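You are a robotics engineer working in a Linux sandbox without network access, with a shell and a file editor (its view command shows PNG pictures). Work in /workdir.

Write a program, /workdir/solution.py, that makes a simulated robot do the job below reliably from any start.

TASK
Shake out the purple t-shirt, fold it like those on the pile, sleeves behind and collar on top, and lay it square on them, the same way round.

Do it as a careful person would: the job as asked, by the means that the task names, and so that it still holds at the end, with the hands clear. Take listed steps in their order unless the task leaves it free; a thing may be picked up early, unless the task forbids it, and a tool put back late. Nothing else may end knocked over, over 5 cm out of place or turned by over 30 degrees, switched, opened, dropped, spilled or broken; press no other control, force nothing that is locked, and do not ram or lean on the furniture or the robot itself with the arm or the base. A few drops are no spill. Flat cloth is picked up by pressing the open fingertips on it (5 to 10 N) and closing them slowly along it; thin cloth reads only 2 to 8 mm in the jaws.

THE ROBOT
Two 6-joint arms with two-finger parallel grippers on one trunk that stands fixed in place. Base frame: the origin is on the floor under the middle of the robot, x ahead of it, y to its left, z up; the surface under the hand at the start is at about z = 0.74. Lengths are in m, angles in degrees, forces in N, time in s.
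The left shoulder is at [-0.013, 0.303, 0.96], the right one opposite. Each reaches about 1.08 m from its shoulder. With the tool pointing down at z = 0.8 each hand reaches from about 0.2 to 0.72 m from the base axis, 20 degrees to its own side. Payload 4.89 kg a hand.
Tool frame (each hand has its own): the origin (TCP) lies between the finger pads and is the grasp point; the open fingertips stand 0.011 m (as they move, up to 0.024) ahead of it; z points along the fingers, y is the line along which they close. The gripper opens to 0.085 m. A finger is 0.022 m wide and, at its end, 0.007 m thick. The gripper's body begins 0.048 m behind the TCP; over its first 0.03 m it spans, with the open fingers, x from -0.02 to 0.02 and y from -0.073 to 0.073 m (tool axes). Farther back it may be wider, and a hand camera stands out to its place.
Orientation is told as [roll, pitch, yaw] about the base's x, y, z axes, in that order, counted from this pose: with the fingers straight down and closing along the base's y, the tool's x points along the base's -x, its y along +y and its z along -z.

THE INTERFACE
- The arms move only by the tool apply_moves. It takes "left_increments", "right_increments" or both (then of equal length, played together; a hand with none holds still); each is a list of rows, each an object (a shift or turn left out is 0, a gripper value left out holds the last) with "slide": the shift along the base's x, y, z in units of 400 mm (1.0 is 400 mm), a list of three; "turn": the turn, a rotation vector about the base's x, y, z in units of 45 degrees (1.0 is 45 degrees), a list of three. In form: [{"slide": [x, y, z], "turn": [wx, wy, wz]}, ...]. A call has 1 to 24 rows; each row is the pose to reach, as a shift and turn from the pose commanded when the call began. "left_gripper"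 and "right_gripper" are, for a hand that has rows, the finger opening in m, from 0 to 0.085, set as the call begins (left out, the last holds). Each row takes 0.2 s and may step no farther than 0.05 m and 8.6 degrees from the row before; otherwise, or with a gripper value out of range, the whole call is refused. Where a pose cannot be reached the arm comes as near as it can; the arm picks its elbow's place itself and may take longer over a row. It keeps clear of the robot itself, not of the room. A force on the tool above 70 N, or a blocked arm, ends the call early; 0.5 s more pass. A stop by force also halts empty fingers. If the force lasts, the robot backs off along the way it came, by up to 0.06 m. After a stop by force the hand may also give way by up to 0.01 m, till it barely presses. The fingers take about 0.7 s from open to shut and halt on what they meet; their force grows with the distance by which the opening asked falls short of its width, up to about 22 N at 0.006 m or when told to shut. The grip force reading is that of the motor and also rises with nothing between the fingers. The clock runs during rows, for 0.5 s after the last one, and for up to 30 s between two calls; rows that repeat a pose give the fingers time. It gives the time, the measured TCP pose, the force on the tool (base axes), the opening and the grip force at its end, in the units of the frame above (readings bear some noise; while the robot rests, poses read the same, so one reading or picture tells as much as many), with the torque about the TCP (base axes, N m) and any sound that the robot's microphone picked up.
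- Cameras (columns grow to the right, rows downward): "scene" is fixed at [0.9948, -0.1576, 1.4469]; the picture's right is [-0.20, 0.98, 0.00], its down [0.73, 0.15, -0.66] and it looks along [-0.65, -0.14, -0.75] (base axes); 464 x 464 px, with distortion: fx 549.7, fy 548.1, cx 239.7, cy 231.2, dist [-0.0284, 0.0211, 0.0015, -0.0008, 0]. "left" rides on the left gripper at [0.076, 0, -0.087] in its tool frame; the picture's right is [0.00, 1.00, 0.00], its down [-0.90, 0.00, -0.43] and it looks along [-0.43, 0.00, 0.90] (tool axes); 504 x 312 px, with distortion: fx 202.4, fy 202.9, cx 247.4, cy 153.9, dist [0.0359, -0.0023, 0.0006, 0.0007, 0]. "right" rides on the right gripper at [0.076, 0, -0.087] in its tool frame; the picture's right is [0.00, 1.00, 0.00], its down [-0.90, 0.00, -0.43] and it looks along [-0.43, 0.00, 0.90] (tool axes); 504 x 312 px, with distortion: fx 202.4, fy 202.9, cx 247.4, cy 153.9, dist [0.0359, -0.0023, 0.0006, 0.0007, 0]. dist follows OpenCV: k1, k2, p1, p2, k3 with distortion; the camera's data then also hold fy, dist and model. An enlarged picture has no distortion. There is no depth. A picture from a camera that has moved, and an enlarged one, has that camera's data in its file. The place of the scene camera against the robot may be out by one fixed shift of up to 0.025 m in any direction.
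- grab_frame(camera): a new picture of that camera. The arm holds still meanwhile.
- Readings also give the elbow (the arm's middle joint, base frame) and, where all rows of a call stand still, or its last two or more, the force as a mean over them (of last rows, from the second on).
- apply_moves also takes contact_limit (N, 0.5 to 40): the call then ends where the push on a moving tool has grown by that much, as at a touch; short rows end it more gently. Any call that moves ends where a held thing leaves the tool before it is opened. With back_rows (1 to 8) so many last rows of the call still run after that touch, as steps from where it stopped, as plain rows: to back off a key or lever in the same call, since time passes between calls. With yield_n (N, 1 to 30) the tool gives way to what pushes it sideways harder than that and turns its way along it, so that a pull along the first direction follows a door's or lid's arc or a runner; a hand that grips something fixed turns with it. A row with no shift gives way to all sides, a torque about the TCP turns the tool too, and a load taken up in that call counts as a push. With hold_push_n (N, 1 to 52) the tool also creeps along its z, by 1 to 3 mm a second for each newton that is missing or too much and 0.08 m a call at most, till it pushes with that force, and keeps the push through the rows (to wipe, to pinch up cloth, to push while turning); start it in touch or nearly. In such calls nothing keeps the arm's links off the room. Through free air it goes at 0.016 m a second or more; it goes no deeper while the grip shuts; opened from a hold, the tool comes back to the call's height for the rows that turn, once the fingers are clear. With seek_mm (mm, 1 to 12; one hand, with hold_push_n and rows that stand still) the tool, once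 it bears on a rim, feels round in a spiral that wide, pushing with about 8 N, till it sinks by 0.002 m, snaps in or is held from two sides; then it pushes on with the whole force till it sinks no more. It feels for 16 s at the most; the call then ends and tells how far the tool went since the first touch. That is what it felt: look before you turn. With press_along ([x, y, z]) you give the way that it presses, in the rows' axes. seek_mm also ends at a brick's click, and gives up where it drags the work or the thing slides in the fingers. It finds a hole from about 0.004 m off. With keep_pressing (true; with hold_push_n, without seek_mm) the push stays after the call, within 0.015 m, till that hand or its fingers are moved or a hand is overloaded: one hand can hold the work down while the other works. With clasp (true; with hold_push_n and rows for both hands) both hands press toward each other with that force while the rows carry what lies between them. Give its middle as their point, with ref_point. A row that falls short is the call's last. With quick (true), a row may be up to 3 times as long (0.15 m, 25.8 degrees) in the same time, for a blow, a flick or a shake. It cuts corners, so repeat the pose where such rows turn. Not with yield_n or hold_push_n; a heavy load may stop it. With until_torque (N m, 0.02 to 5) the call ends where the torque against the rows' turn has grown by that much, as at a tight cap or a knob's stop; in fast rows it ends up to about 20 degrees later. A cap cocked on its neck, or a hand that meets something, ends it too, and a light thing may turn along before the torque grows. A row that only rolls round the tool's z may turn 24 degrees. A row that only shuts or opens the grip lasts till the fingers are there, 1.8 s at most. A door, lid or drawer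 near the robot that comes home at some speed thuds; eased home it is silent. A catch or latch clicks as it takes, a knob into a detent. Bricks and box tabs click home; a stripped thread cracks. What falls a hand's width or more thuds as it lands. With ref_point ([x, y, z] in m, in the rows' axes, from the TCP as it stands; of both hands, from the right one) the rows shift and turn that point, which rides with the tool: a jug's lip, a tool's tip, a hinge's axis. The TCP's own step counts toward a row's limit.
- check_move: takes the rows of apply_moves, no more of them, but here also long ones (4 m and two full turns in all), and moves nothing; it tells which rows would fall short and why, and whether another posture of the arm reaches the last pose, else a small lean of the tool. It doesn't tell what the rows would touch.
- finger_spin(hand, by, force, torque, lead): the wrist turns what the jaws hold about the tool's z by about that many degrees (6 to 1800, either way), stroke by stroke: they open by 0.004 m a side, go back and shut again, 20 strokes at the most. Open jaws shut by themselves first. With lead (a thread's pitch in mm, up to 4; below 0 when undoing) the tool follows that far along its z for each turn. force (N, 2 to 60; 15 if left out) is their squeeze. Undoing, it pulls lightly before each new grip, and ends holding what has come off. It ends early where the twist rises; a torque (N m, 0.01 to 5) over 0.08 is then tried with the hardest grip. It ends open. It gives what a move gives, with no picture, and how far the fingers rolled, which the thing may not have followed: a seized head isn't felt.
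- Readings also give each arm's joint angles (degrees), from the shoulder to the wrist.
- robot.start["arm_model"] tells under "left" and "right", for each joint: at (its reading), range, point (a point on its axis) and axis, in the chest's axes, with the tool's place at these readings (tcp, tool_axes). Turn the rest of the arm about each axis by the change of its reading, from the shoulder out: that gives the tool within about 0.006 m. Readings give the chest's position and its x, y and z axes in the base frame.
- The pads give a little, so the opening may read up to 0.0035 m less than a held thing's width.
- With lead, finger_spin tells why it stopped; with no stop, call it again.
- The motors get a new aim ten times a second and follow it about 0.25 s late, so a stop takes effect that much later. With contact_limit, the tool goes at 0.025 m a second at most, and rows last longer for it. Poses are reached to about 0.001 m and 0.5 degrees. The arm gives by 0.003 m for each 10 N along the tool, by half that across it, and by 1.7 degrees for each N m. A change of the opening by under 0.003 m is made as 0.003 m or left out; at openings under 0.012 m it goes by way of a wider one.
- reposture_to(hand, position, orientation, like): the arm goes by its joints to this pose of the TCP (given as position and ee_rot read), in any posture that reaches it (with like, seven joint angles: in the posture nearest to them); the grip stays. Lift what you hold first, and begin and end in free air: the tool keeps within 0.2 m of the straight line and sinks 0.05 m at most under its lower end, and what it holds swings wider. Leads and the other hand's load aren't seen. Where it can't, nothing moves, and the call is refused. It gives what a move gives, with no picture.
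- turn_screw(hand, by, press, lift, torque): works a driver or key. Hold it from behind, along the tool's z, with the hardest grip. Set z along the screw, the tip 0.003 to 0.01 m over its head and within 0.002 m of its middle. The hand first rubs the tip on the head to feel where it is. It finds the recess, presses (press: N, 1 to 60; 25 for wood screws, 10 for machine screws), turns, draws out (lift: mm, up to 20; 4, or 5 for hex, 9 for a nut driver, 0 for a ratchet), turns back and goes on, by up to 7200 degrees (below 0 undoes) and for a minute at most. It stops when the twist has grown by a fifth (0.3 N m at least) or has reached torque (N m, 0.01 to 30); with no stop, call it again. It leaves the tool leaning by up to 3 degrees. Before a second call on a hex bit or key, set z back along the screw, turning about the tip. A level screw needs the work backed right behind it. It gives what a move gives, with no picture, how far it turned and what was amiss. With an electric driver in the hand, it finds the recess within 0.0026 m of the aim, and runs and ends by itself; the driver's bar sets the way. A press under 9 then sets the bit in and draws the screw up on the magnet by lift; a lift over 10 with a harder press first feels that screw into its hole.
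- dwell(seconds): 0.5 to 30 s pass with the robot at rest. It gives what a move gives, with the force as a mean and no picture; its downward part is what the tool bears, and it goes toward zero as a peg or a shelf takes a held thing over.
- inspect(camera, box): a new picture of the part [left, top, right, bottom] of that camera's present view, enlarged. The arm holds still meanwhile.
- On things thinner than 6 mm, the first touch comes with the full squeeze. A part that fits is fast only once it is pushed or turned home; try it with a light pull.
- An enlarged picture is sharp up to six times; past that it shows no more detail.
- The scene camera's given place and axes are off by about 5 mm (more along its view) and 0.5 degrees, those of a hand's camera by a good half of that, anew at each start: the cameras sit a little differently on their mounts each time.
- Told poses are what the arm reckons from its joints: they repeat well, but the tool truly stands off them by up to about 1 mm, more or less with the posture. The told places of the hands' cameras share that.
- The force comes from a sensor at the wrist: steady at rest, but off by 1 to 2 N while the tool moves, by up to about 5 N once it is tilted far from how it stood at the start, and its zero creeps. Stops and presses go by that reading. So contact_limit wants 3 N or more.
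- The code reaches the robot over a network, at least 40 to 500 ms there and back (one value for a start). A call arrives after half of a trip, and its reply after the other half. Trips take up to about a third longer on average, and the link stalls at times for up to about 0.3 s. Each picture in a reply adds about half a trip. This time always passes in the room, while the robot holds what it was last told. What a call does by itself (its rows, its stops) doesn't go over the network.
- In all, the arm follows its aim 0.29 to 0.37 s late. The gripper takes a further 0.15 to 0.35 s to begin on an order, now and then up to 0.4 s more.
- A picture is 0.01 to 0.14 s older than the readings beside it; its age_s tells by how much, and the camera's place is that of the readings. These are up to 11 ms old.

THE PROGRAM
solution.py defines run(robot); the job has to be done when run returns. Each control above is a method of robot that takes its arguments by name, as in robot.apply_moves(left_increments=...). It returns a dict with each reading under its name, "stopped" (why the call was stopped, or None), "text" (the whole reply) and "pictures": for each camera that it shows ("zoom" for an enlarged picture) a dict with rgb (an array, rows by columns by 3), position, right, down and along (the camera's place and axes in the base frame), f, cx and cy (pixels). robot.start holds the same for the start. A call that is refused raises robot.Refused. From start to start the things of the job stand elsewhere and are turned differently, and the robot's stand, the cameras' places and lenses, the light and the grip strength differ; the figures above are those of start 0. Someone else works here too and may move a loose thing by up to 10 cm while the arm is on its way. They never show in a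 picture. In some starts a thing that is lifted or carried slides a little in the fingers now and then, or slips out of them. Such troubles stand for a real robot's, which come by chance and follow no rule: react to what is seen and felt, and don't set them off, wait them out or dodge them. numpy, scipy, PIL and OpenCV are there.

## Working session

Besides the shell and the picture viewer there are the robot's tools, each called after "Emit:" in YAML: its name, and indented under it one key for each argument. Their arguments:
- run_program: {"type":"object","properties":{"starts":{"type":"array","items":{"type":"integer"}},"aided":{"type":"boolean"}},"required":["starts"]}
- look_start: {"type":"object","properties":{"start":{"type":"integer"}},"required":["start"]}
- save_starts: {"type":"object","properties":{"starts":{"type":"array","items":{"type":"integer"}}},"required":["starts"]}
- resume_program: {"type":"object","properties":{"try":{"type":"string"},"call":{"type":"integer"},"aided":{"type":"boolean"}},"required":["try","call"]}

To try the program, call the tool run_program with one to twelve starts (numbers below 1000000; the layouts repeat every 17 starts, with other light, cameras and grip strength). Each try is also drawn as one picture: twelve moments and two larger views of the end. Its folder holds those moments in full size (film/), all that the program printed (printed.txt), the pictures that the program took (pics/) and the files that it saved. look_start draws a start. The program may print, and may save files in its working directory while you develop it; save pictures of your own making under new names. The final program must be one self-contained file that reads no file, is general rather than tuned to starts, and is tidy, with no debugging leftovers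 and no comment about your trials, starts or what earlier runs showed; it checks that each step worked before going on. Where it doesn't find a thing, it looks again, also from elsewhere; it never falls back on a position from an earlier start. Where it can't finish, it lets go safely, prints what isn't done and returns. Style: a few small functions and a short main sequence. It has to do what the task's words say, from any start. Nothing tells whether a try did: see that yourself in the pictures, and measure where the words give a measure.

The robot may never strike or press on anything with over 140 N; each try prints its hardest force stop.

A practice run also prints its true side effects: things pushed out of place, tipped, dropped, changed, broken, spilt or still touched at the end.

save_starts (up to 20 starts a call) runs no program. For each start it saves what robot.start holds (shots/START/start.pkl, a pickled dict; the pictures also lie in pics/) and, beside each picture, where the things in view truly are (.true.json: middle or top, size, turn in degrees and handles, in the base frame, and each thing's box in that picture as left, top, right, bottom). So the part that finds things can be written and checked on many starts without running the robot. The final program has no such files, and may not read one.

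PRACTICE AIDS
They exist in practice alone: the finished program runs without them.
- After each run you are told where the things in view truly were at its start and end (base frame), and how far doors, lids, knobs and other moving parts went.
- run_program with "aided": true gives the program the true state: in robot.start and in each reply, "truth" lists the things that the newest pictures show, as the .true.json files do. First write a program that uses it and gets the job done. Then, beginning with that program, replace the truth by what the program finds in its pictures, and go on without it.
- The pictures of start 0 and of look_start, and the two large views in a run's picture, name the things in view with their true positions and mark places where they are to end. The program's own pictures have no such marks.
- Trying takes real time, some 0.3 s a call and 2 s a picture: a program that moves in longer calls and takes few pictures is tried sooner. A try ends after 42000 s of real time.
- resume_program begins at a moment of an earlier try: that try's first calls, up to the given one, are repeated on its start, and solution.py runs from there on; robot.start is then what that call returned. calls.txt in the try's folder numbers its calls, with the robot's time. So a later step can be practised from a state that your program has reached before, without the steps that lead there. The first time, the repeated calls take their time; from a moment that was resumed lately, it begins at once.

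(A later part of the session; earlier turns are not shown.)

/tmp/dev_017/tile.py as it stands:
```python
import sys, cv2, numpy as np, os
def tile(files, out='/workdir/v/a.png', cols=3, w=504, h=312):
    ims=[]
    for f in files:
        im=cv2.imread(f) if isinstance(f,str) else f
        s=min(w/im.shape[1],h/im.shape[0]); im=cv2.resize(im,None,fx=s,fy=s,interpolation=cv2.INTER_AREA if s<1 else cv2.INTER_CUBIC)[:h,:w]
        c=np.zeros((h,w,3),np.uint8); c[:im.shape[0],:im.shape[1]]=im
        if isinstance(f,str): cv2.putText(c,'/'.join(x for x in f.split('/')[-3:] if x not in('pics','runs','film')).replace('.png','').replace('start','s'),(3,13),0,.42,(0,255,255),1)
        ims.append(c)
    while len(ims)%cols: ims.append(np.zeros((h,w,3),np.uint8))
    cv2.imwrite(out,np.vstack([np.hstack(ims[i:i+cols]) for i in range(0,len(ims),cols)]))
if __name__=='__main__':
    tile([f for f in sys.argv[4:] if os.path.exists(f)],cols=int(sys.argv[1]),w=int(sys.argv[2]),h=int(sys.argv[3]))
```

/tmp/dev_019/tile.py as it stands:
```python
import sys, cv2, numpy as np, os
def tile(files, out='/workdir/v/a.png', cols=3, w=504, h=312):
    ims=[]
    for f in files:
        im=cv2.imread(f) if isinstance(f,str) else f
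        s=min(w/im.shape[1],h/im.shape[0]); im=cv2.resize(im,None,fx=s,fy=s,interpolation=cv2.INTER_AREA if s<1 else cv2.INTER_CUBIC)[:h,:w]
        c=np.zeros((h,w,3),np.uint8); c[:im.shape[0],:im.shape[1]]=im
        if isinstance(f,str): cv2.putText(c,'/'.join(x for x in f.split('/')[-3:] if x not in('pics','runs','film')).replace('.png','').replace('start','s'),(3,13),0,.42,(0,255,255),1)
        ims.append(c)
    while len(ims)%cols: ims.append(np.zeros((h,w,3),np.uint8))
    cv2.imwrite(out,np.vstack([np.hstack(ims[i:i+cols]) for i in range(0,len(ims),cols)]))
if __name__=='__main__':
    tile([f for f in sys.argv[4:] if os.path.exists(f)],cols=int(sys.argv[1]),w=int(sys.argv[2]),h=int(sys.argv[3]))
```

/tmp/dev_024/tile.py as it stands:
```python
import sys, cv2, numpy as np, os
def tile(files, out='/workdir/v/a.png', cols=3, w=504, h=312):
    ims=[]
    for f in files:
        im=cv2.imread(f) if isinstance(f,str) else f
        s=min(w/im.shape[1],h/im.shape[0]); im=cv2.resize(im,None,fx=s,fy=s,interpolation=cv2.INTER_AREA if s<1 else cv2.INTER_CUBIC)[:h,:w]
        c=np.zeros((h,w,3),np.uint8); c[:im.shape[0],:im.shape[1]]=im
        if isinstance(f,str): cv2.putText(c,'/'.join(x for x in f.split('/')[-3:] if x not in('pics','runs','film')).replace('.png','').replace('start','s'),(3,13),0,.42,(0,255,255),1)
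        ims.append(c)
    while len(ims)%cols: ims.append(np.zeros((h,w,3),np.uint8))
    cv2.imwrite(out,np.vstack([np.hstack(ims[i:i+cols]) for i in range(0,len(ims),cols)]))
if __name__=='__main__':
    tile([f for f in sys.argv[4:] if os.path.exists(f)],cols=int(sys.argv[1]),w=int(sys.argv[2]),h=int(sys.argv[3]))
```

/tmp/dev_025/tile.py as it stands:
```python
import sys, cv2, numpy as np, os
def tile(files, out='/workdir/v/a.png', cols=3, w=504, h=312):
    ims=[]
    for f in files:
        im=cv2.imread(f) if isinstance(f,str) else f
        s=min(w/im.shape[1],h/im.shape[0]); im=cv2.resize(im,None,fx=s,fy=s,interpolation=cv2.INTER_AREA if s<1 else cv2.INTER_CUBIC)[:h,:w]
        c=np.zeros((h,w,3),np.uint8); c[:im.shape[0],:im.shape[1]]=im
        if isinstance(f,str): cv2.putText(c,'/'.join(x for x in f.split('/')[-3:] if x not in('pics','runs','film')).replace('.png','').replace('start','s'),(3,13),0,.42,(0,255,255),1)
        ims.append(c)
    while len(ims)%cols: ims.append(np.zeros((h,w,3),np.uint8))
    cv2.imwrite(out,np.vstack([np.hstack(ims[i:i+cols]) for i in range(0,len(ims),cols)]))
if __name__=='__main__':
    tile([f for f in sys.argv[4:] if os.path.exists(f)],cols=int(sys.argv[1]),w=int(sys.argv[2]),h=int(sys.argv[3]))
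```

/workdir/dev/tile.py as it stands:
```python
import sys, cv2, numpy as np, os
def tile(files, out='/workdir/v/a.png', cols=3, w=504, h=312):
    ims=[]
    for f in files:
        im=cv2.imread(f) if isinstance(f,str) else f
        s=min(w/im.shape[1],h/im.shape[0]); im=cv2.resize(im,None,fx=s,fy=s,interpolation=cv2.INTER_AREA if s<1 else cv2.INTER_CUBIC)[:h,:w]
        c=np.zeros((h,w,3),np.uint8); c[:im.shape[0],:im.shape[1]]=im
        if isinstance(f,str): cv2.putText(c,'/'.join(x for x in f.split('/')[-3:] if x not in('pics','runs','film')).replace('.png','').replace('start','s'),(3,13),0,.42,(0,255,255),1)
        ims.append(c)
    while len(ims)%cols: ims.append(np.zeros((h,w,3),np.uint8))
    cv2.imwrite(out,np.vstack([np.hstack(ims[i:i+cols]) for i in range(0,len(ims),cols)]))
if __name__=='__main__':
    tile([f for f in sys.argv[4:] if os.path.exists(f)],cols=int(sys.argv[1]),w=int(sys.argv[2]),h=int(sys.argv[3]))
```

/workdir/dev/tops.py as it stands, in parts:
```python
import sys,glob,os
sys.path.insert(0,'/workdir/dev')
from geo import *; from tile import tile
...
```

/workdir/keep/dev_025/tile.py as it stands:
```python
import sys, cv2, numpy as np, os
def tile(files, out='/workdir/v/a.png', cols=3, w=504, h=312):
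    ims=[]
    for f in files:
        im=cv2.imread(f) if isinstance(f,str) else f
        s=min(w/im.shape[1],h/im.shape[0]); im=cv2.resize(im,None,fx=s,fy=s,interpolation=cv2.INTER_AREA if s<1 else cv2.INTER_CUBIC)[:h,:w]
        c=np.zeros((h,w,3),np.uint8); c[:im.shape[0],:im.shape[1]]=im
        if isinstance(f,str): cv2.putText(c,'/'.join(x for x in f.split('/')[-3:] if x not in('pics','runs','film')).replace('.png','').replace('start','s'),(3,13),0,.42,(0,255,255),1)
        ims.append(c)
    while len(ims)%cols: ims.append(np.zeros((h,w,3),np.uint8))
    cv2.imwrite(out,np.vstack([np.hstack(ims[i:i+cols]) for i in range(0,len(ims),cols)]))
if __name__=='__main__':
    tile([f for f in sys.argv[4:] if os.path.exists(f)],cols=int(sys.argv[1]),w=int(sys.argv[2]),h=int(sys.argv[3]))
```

```bash
cd /workdir; for s in 48 50 51 53 54 56 59 60 62 64 108 66; do echo "== $s"; sed "s/{'centre.*//" runs/029_start$s/log.txt | grep -v SHORT | awk '/fold_in_half/{f=1} /plan_stacking/{if(f)exit} f{print}' | grep -E "closing|pinch|release|strip|rect" | cut -c8-220; done; python3 - <<'E'
import sys,glob,re; sys.path.insert(0,'/workdir/dev')
from tile import *
rows=[]
for s in (48,50,51,53,54,56,59,60,62,64,108,66):
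    fs=sorted(glob.glob(f'/workdir/runs/029_start{s}/v[0-9]*.png')); i=[k for k,f in enumerate(fs) if 'half' in f][0]
    j=[k for k,f in enumerate(fs) if 'side' in f][0]
    for g in (fs[j-1],fs[i-1],fs[i]):
        im=cv2.imread(g)[40:400,40:400]; im=np.clip(im*(215/max(60,np.percentile(im,90))),0,255).astype(np.uint8); cv2.putText(im,f'{s} L{s%17} '+os.path.basename(g)[1:-4],(3,24),0,.7,(0,0,255),2); rows.append(im)
tile(rows,cols=6,w=330,h=330)
E
```

```text
== 48
  strip [0.889, -0.255] -140.9 [[-0.078, 0.076], [-0.085, 0.092], [-0.089, 0.097], [-0.09, 0.093], [-0.094, 0.089]]
      right closing -141 askew 0 from [0.919, -0.306, 0.0, 0.0, 0.0, 129.095] to [0.662, -0.515, 0.034, -23.283, -18.918, 129.095] leans [0, 8, 8, 15, 22, 30, 30]
      left closing -101 askew 40 from [0.845, -0.215, 0.0, -44.187, 8.513, -190.905] to [0.588, -0.435, 0.034, -28.039, 13.04, -190.905] leans [45, 27, 27, 27, 31, 31, 31]
  pinch True ('right', 0.0049, [-0.013, -0.011, 0.008], [1.3, 1.6, 7.9]) ('left', 0.004, [-0.003, -0.014, 0.012], [-0.3, 3.6, 8.1])
  release ('right', 0.004, [-0.001, 0.0, -0.004]) ('left', 0.004, [-0.0, 0.0, -0.006])
  rect [0.395, -0.554] -44.0 [0.175, 0.207] extent [[-0.089, -0.106], [0.091, 0.112]]
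  rect [0.643, -0.449] -135.9 [0.185, 0.217] extent [[-0.095, -0.113], [0.1, 0.115]]
== 50
  strip [0.559, -0.431] 38.2 [[-0.081, 0.08], [-0.093, 0.087], [-0.092, 0.091], [-0.086, 0.085], [-0.083, 0.082]]
      left closing 38 askew 0 from [0.527, -0.378, 0.0, -4.639, 5.893, -51.787] to [0.789, -0.171, 0.034, 8.4, 25.704, -51.787] leans [8, 11, 11, 17, 27, 27, 27]
      right closing 58 askew 20 from [0.601, -0.476, 0.0, 19.125, -11.852, 148.213] to [0.866, -0.261, 0.034, 14.277, 8.799, 108.213] leans [22, 15, 15, 17, 17, 17, 17]
  pinch True ('left', 0.0032, [0.014, 0.009, 0.007], [-1.4, -1.5, 6.7]) ('right', 0.0032, [0.009, 0.013, 0.007], [-0.8, -0.7, 8.7])
  release ('left', 0.0032, [0.0, 0.001, -0.005]) ('right', 0.0027, [-0.0, 0.001, -0.004])
  rect [0.453, -0.523] -16.7 [0.177, 0.21] extent [[-0.091, -0.107], [0.091, 0.112]]
  rect [0.793, -0.248] 40.2 [0.18, 0.226] extent [[-0.096, -0.117], [0.096, 0.125]]
== 51
  strip [0.899, -0.226] -134.2 [[-0.08, 0.082], [-0.093, 0.088], [-0.092, 0.088], [-0.087, 0.088], [-0.088, 0.087]]
      right closing -199 askew -65 from [0.945, -0.27, 0.0, -7.389, -21.252, 70.828] to [0.699, -0.513, 0.034, -14.473, -18.789, 70.828] leans [22, 15, 17, 17, 17, 24, 24]
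      left closing -94 askew 40 from [0.853, -0.186, 0.0, -44.881, 3.274, -184.172] to [0.628, -0.429, 0.034, -28.829, 17.143, -184.172] leans [45, 31, 27, 27, 27, 27, 34]
  pinch True ('right', 0.0034, [-0.006, 0.002, 0.009], [2.6, -0.2, 7.5]) ('left', 0.0019, [-0.001, -0.013, 0.015], [1.0, 2.3, 8.6])
  release ('right', 0.0034, [-0.001, 0.001, -0.005]) ('left', 0.0019, [-0.001, -0.0, -0.006])
  rect [0.454, -0.648] -62.5 [0.178, 0.211] extent [[-0.092, -0.108], [0.091, 0.112]]
  rect [0.681, -0.449] -144.2 [0.181, 0.208] extent [[-0.097, -0.106], [0.092, 0.113]]
== 53
  strip [0.888, -0.31] -156.4 [[-0.079, 0.094], [-0.099, 0.09], [-0.098, 0.089], [-0.093, 0.092], [-0.091, 0.093]]
      right closing -156 askew 0 from [0.912, -0.382, 0.0, 0.0, 0.0, 113.563] to [0.608, -0.514, 0.034, -20.624, -8.995, 113.563] leans [0, 8, 8, 15, 22, 22, 22]
      left closing -136 askew 20 from [0.855, -0.258, 0.0, -25.843, 27.173, -46.437] to [0.556, -0.394, 0.034, -20.941, 11.135, -86.437] leans [38, 31, 31, 24, 24, 24, 24]
  pinch True ('right', 0.0068, [-0.015, -0.007, 0.005], [1.6, 0.9, 7.4]) ('left', 0.0048, [-0.011, -0.011, 0.015], [1.9, 1.4, 7.8])
  release ('right', 0.004, [-0.002, -0.0, -0.005]) ('left', 0.0044, [-0.001, -0.0, -0.006])
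  rect [0.409, -0.604] -42.9 [0.178, 0.211] extent [[-0.091, -0.108], [0.092, 0.113]]
  rect [0.612, -0.43] -159.4 [0.189, 0.226] extent [[-0.098, -0.115], [0.097, 0.12]]
== 54
  strip [0.511, 0.286] -26.9 [[-0.075, 0.072], [-0.079, 0.089], [-0.086, 0.097], [-0.085, 0.087], [-0.087, 0.081]]
      left closing -27 askew 0 from [0.548, 0.326, 0.0, 3.392, 6.689, -116.887] to [0.825, 0.186, 0.034, 13.378, -6.784, -116.887] leans [7, 11, 11, 17, 17, 15, 15]
      right closing -27 askew 0 from [0.49, 0.231, 0.0, -6.784, -13.378, 63.113] to [0.782, 0.083, 0.034, 13.284, -23.554, 63.113] leans [15, 11, 17, 24, 24, 27, 27]
  pinch True ('left', 0.0035, [0.016, -0.008, 0.007], [-1.5, 1.4, 7.6]) ('right', 0.004, [0.011, -0.006, 0.007], [-12.8, 2.5, 9.9])
  release ('left', 0.0035, [0.0, -0.001, -0.003]) ('right', 0.0035, [0.005, -0.003, -0.005])
  rect [0.706, -0.162] -29.4 [0.179, 0.212] extent [[-0.093, -0.108], [0.092, 0.113]]
  rect [0.775, 0.151] -27.9 [0.179, 0.228] extent [[-0.096, -0.119], [0.097, 0.123]]
== 56
  strip [0.424, 0.089] 0.5 [[-0.087, 0.089], [-0.088, 0.09], [-0.089, 0.09], [-0.089, 0.091], [-0.092, 0.09]]
      left closing 0 askew 0 from [0.438, 0.16, 0.0, 0.0, 0.0, -89.537] to [0.76, 0.163, 0.034, 22.499, 0.182, -89.537] leans [0, 8, 8, 15, 22, 22, 22]
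      right closing 0 askew 0 from [0.434, 0.02, 0.0, 0.061, -7.5, 90.463] to [0.766, 0.023, 0.034, 15.06, -7.378, 90.463] leans [8, 11, 11, 17, 17, 17, 17]
  pinch True ('left', 0.0059, [0.018, -0.001, 0.005], [-2.4, -0.5, 8.2]) ('right', 0.0053, [0.018, 0.0, 0.006], [-2.0, -0.4, 6.9])
  release ('left', 0.0055, [-0.0, 0.001, -0.003]) ('right', 0.0053, [0.0, -0.001, -0.003])
  rect [0.579, -0.244] 19.6 [0.178, 0.212] extent [[-0.091, -0.109], [0.092, 0.113]]
  rect [0.728, 0.09] 1.5 [0.181, 0.213] extent [[-0.095, -0.109], [0.093, 0.113]]
== 59
  strip [0.908, -0.245] -142.0 [[-0.074, 0.082], [-0.088, 0.093], [-0.09, 0.096], [-0.092, 0.094], [-0.096, 0.091]]
  strip [0.906, -0.247] -142.2 [[-0.075, 0.08], [-0.087, 0.091], [-0.089, 0.095], [-0.092, 0.094], [-0.095, 0.09]]
      right closing -142 askew 0 from [0.941, -0.298, 0.0, 0.0, 0.0, 127.804] to [0.683, -0.498, 0.034, -17.777, -13.792, 127.804] leans [0, 8, 8, 15, 22, 22, 22]
      left closing -102 askew 40 from [0.859, -0.212, 0.0, -43.984, 9.506, -192.196] to [0.62, -0.408, 0.034, -27.739, 13.668, -192.196] leans [45, 34, 34, 31, 31, 31, 31]
  pinch True ('right', 0.006, [-0.014, -0.01, 0.006], [2.0, 1.8, 7.4]) ('left', 0.0039, [-0.002, -0.013, 0.013], [1.0, 1.5, 7.8])
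  release ('right', 0.0048, [-0.001, -0.0, -0.005]) ('left', 0.0037, [-0.001, -0.0, -0.005])
  rect [0.408, -0.577] -22.4 [0.174, 0.208] extent [[-0.089, -0.107], [0.09, 0.111]]
  rect [0.674, -0.427] -143.2 [0.184, 0.226] extent [[-0.094, -0.117], [0.095, 0.123]]
== 60
  strip [0.897, -0.215] -134.5 [[-0.101, 0.103], [-0.097, 0.095], [-0.085, 0.09], [-0.089, 0.095], [-0.104, 0.091]]
      right closing -135 askew 0 from [0.947, -0.286, 0.0, 0.0, 0.0, 135.486] to [0.731, -0.506, 0.034, -15.774, -16.044, 135.486] leans [0, 7, 7, 15, 22, 22, 22]
      left closing -95 askew 40 from [0.831, -0.164, 0.0, -37.384, 2.951, -4.514] to [0.608, -0.403, 0.034, -37.384, 2.951, -84.514] leans [38, 22, 17, 24, 30, 30, 38]
  pinch True ('right', 0.0032, [-0.012, -0.012, 0.007], [1.4, 2.5, 8.0]) ('left', 0.0024, [-0.001, -0.013, 0.009], [2.1, 3.0, 8.9])
  release ('right', 0.0028, [-0.001, -0.001, -0.005]) ('left', 0.002, [-0.0, -0.0, -0.005])
  rect [0.447, -0.595] -29.1 [0.177, 0.211] extent [[-0.092, -0.108], [0.09, 0.114]]
  rect [0.69, -0.419] -134.5 [0.201, 0.222] extent [[-0.105, -0.114], [0.108, 0.124]]
== 62
  strip [0.91, -0.225] -143.9 [[-0.081, 0.081], [-0.084, 0.085], [-0.092, 0.088], [-0.089, 0.089], [-0.089, 0.088]]
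      right closing -144 askew 0 from [0.946, -0.277, 0.0, 4.414, -6.064, 126.053] to [0.665, -0.482, 0.034, -18.191, -13.242, 126.053] leans [8, 7, 7, 15, 22, 22, 22]
      left closing -79 askew 65 from [0.864, -0.181, 0.0, -36.804, -7.189, 11.053] to [0.591, -0.388, 0.034, -17.597, 11.846, -118.947] leans [38, 27, 21, 21, 21, 21, 21]
  pinch True ('right', 0.0028, [-0.014, -0.011, 0.005], [1.8, 1.3, 7.6]) ('left', 0.0045, [-0.002, -0.005, 0.011], [2.1, -0.8, 7.8])
  release ('right', 0.0028, [-0.0, 0.0, 0.001]) ('left', 0.0036, [-0.001, 0.0, -0.0])
  rect [0.442, -0.572] -56.8 [0.178, 0.209] extent [[-0.091, -0.107], [0.092, 0.111]]
  rect [0.667, -0.399] -140.9 [0.197, 0.22] extent [[-0.105, -0.114], [0.104, 0.12]]
== 64
  strip [0.884, -0.189] -134.2 [[-0.092, 0.089], [-0.095, 0.104], [-0.097, 0.108], [-0.1, 0.106], [-0.108, 0.099]]
      right closing -154 askew -20 from [0.921, -0.25, 0.0, 3.262, -6.753, -64.218] to [0.693, -0.477, 0.034, -16.998, -16.54, -24.218] leans [7, 11, 11, 17, 24, 24, 24]
      left closing -69 askew 65 from [0.826, -0.145, 0.0, -35.06, -13.306, 20.782] to [0.585, -0.402, 0.034, -52.717, 12.081, -109.218] leans [38, 44, 44, 48, 48, 48, 54]
  pinch True ('right', 0.006, [-0.014, -0.008, 0.007], [1.3, 1.3, 7.4]) ('left', 0.0044, [0.003, -0.007, 0.011], [0.7, 0.3, 8.4])
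  release ('right', 0.0056, [0.0, 0.0, 0.0]) ('left', 0.004, [0.0, -0.0, 0.0])
  rect [0.449, -0.588] -25.8 [0.175, 0.208] extent [[-0.09, -0.106], [0.091, 0.111]]
  rect [0.674, -0.406] -134.2 [0.208, 0.226] extent [[-0.106, -0.117], [0.108, 0.12]]
== 108
  strip [0.586, -0.512] 53.4 [[-0.089, 0.089], [-0.093, 0.093], [-0.09, 0.094], [-0.088, 0.09], [-0.088, 0.086]]
      left closing 33 askew -20 from [0.534, -0.462, 0.0, -12.397, 18.777, -56.567] to [0.747, -0.185, 0.034, 10.513, 24.915, -16.567] leans [22, 24, 17, 21, 27, 27, 27]
      right closing 53 askew 0 from [0.65, -0.544, 0.0, 6.024, -4.468, 143.433] to [0.853, -0.27, 0.034, 14.96, 7.579, 143.433] leans [8, 8, 8, 11, 17, 17, 17]
  pinch True ('left', 0.0019, [0.013, 0.008, 0.008], [-0.7, -1.1, 7.8]) ('right', 0.0026, [0.011, 0.014, 0.004], [-1.8, -1.1, 7.7])
  release ('left', 0.0019, [0.0, 0.001, -0.005]) ('right', 0.0026, [-0.001, 0.0, -0.004])
  rect [0.373, -0.522] -29.1 [0.18, 0.212] extent [[-0.093, -0.109], [0.092, 0.114]]
  rect [0.764, -0.271] 52.4 [0.185, 0.224] extent [[-0.098, -0.114], [0.094, 0.121]]
== 66
  strip [0.445, 0.125] -10.8 [[-0.095, 0.094], [-0.095, 0.097], [-0.094, 0.096], [-0.089, 0.09], [-0.084, 0.088]]
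      left closing -11 askew 0 from [0.472, 0.196, 0.0, 0.0, 0.0, -100.816] to [0.783, 0.137, 0.034, 22.1, -4.222, -100.816] leans [0, 8, 8, 15, 22, 22, 22]
      right closing -11 askew 0 from [0.439, 0.047, 0.0, -1.407, -7.367, 79.184] to [0.759, -0.014, 0.034, 20.693, -11.589, 79.184] leans [8, 11, 11, 17, 24, 24, 24]
  pinch True ('left', 0.0043, [0.017, -0.003, 0.005], [-1.8, 0.3, 8.3]) ('right', 0.004, [0.017, -0.003, 0.004], [-2.4, 0.4, 10.0])
  release ('left', 0.0043, [0.0, 0.0, -0.004]) ('right', 0.004, [0.001, -0.001, -0.003])
  rect [0.617, -0.223] -24.3 [0.177, 0.21] extent [[-0.092, -0.107], [0.092, 0.112]]
  rect [0.737, 0.073] -7.8 [0.193, 0.218] extent [[-0.105, -0.112], [0.099, 0.114]]
```

View /workdir/v/a.png

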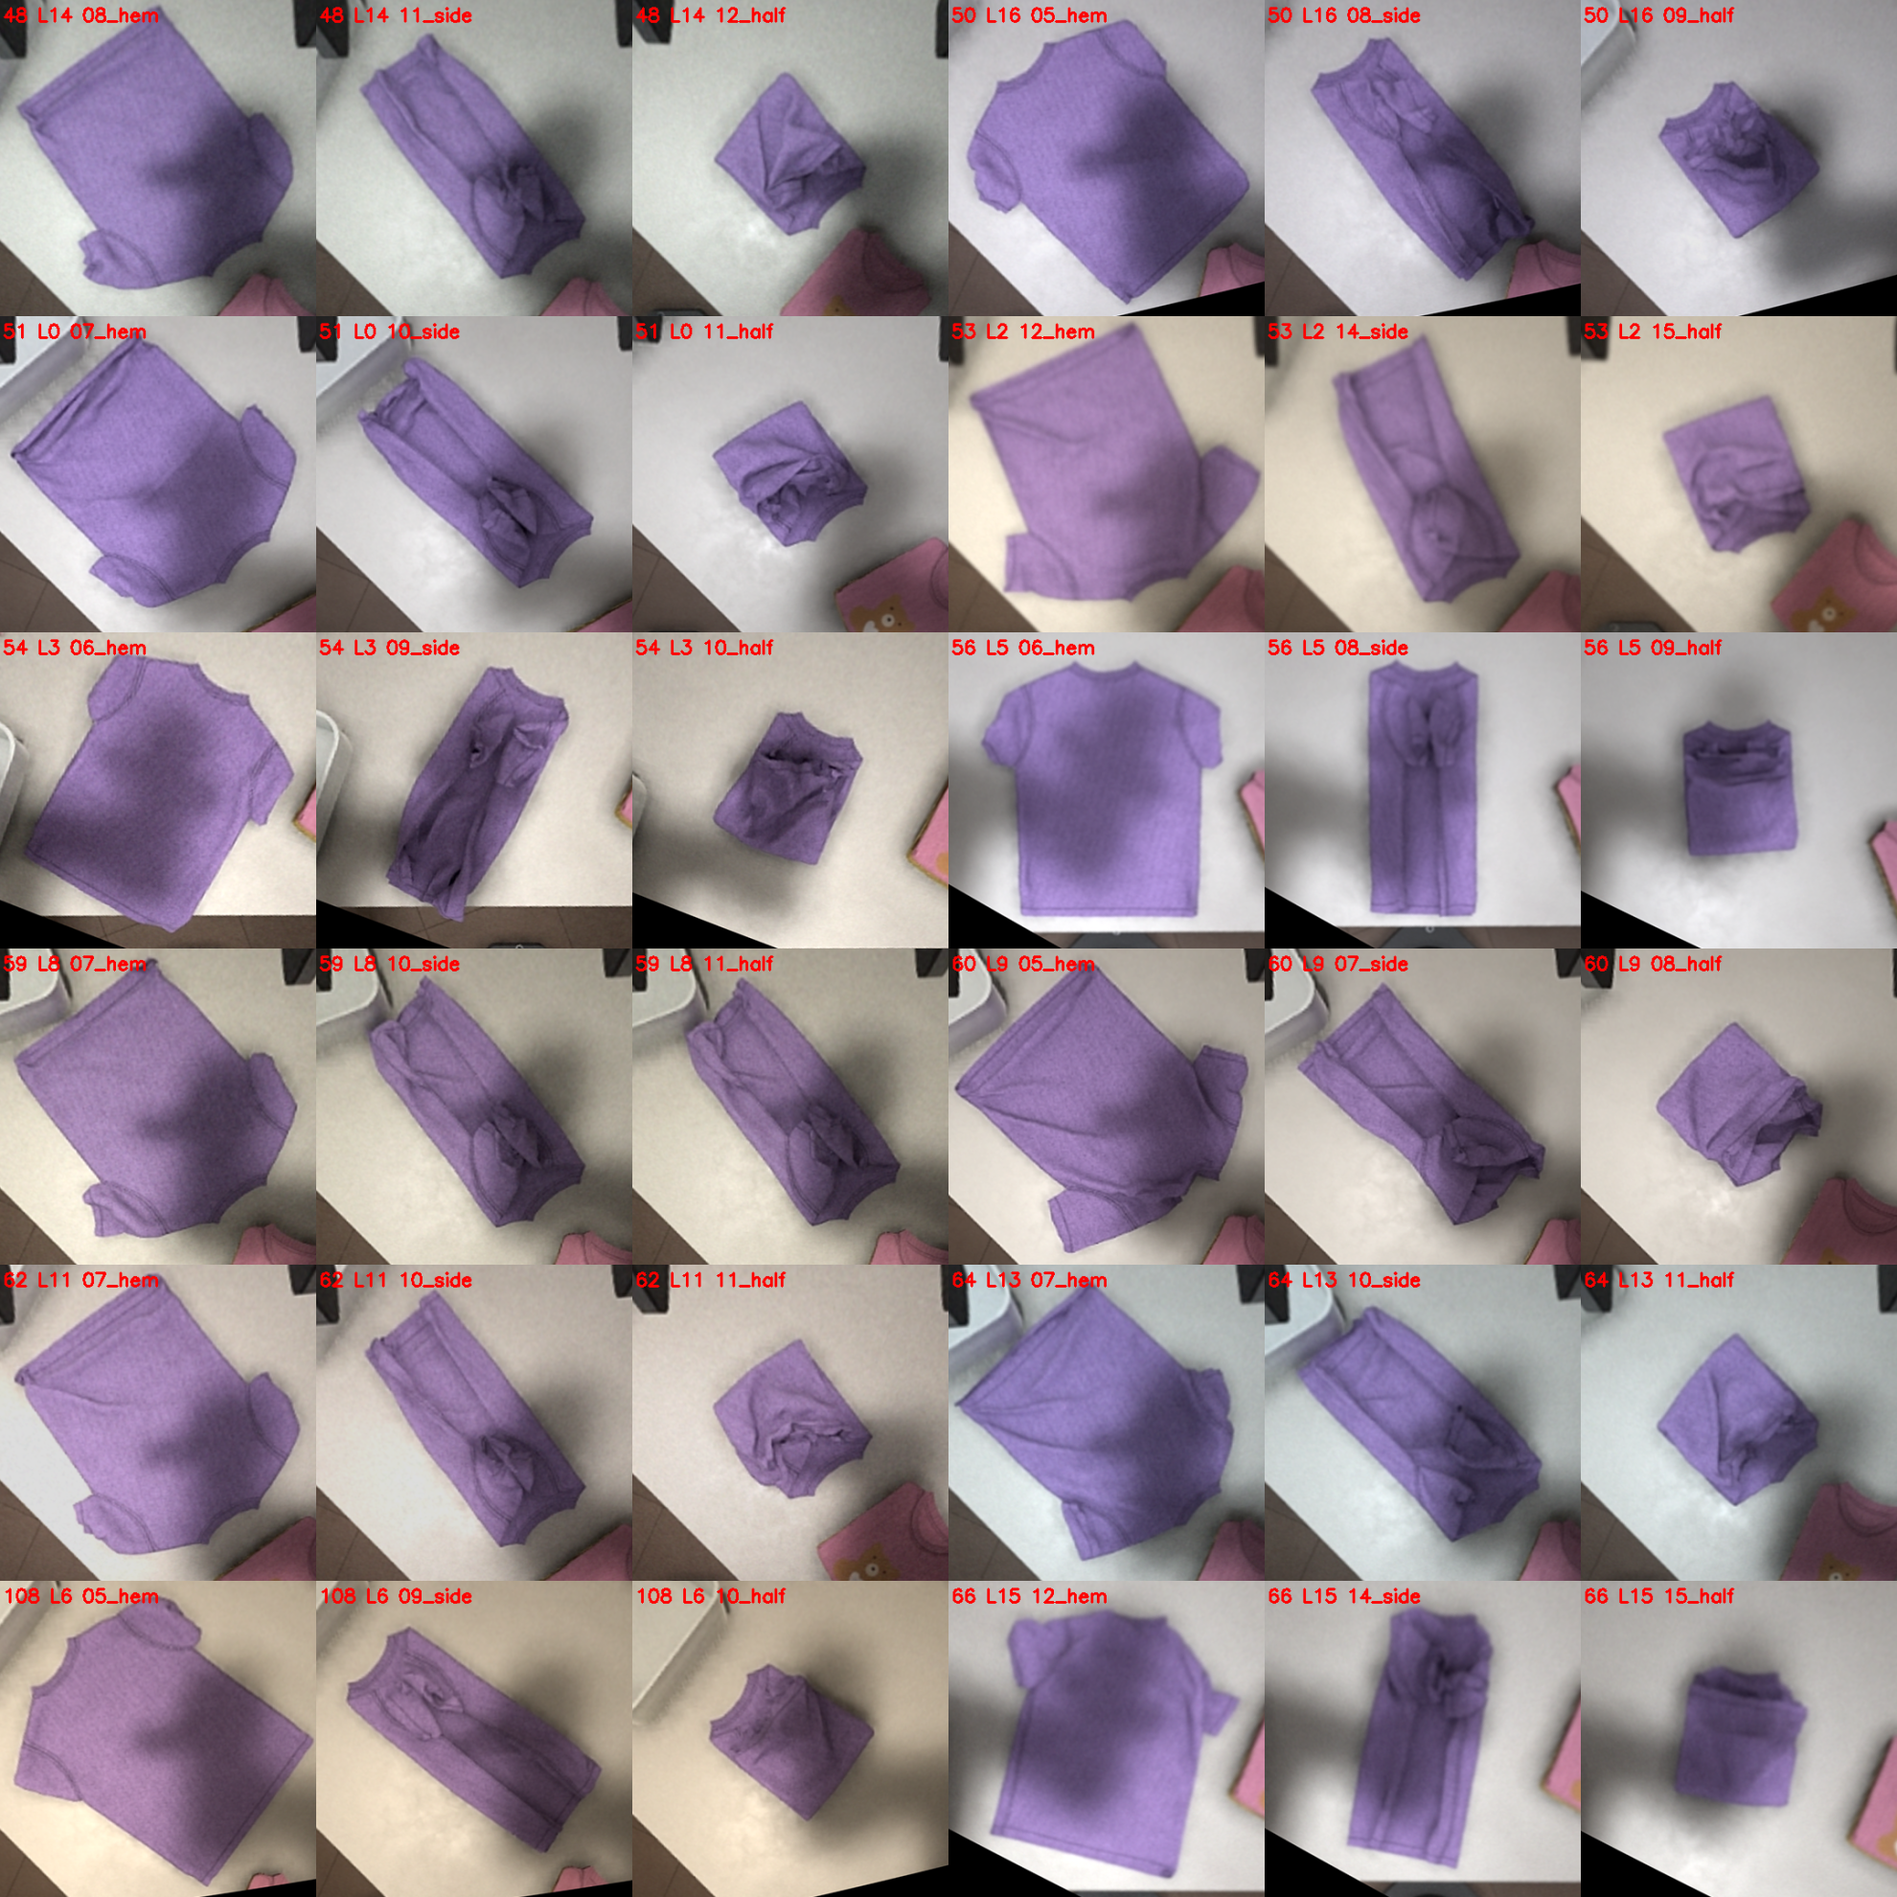

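```bash
cd /workdir; cat dev/xp.py; echo ------; cat dev/x4.py; sed -n 108,116p runs/029_start51/calls.txt; grep -n "see purple 11\|see pink" runs/029_start51/log.txt | cut -c1-120
```

```text
X = {}
STEPS = [dict(one_bite=0.05, one_beyond=0.0, stack_stroke=0.06, rise=0.0), dict(stack_stroke=0.02, rise=0.006)]
------
def experiment(robot):
    V["cap"] = 1e9; V.update(X)
    arms = Arms(robot); table = Table.__new__(Table)
    table.fixed = np.zeros(GRID.shape[:2]); table.top = table.fixed == 0; table.pile_at = np.array([0.447, -0.594])
    view = overhead(robot.grab_frame(camera="right")["pictures"]["right"], 0.014); cloth = garment(view, view.purple & view.seen)
    table.set_pile(arms, Frame(table.pile_at, -31))
    package, size = rectangle(cloth, 50)
    for k, step in enumerate(STEPS):
        V.update(step)
        plan = plan_hang(table, package, size, k == 0, [0], V["one_bite"], V["one_beyond"])
        arms.carry(plan, thickness=0.014, force=12, stroke=-V["stack_stroke"], slow_from=7)
        cloth = table.find_shirt(arms, table.pile.origin, PILE_HEIGHT + 0.01, height=0.36)
        table.track_pile(arms, cloth); overhang(table, cloth); untidiness(cloth)
        cloth.emblem = cloth.emblem[:0]; package, size = rectangle(cloth, table.pile.angle)
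def peek(arms):
    for c in ("scene", "right"):
        cv2.imwrite(f"p{_S.k:02d}_{arms.robot.n}_{c}.png", np.asarray(arms.robot.grab_frame(camera=c)["pictures"][c]["rgb"])[..., ::-1])
    return True
108 268.8 s apply_moves
109 274.4 s apply_moves
110 276.3 s apply_moves
111 276.4 s grab_frame
112 278.4 s apply_moves
113 278.5 s grab_frame
114 281.9 s apply_moves
115 283.4 s apply_moves
116 285.0 s apply_moves
3:  14.1   see pink 1 call 10 [0.455, -0.65] area 0.0372 emblem 53 whole True {'centre': [0.453, -0.656, 0.771], 'size':
85: 276.3   see purple 11 call 111 [0.681, -0.448] area 0.037 emblem 0 whole True {'centre': [0.69, -0.445, 0.756], 'cor
86: 278.4   see pink 11 call 113 [0.455, -0.649] area 0.0371 emblem 52 whole True {'centre': [0.453, -0.656, 0.771], 'si
```

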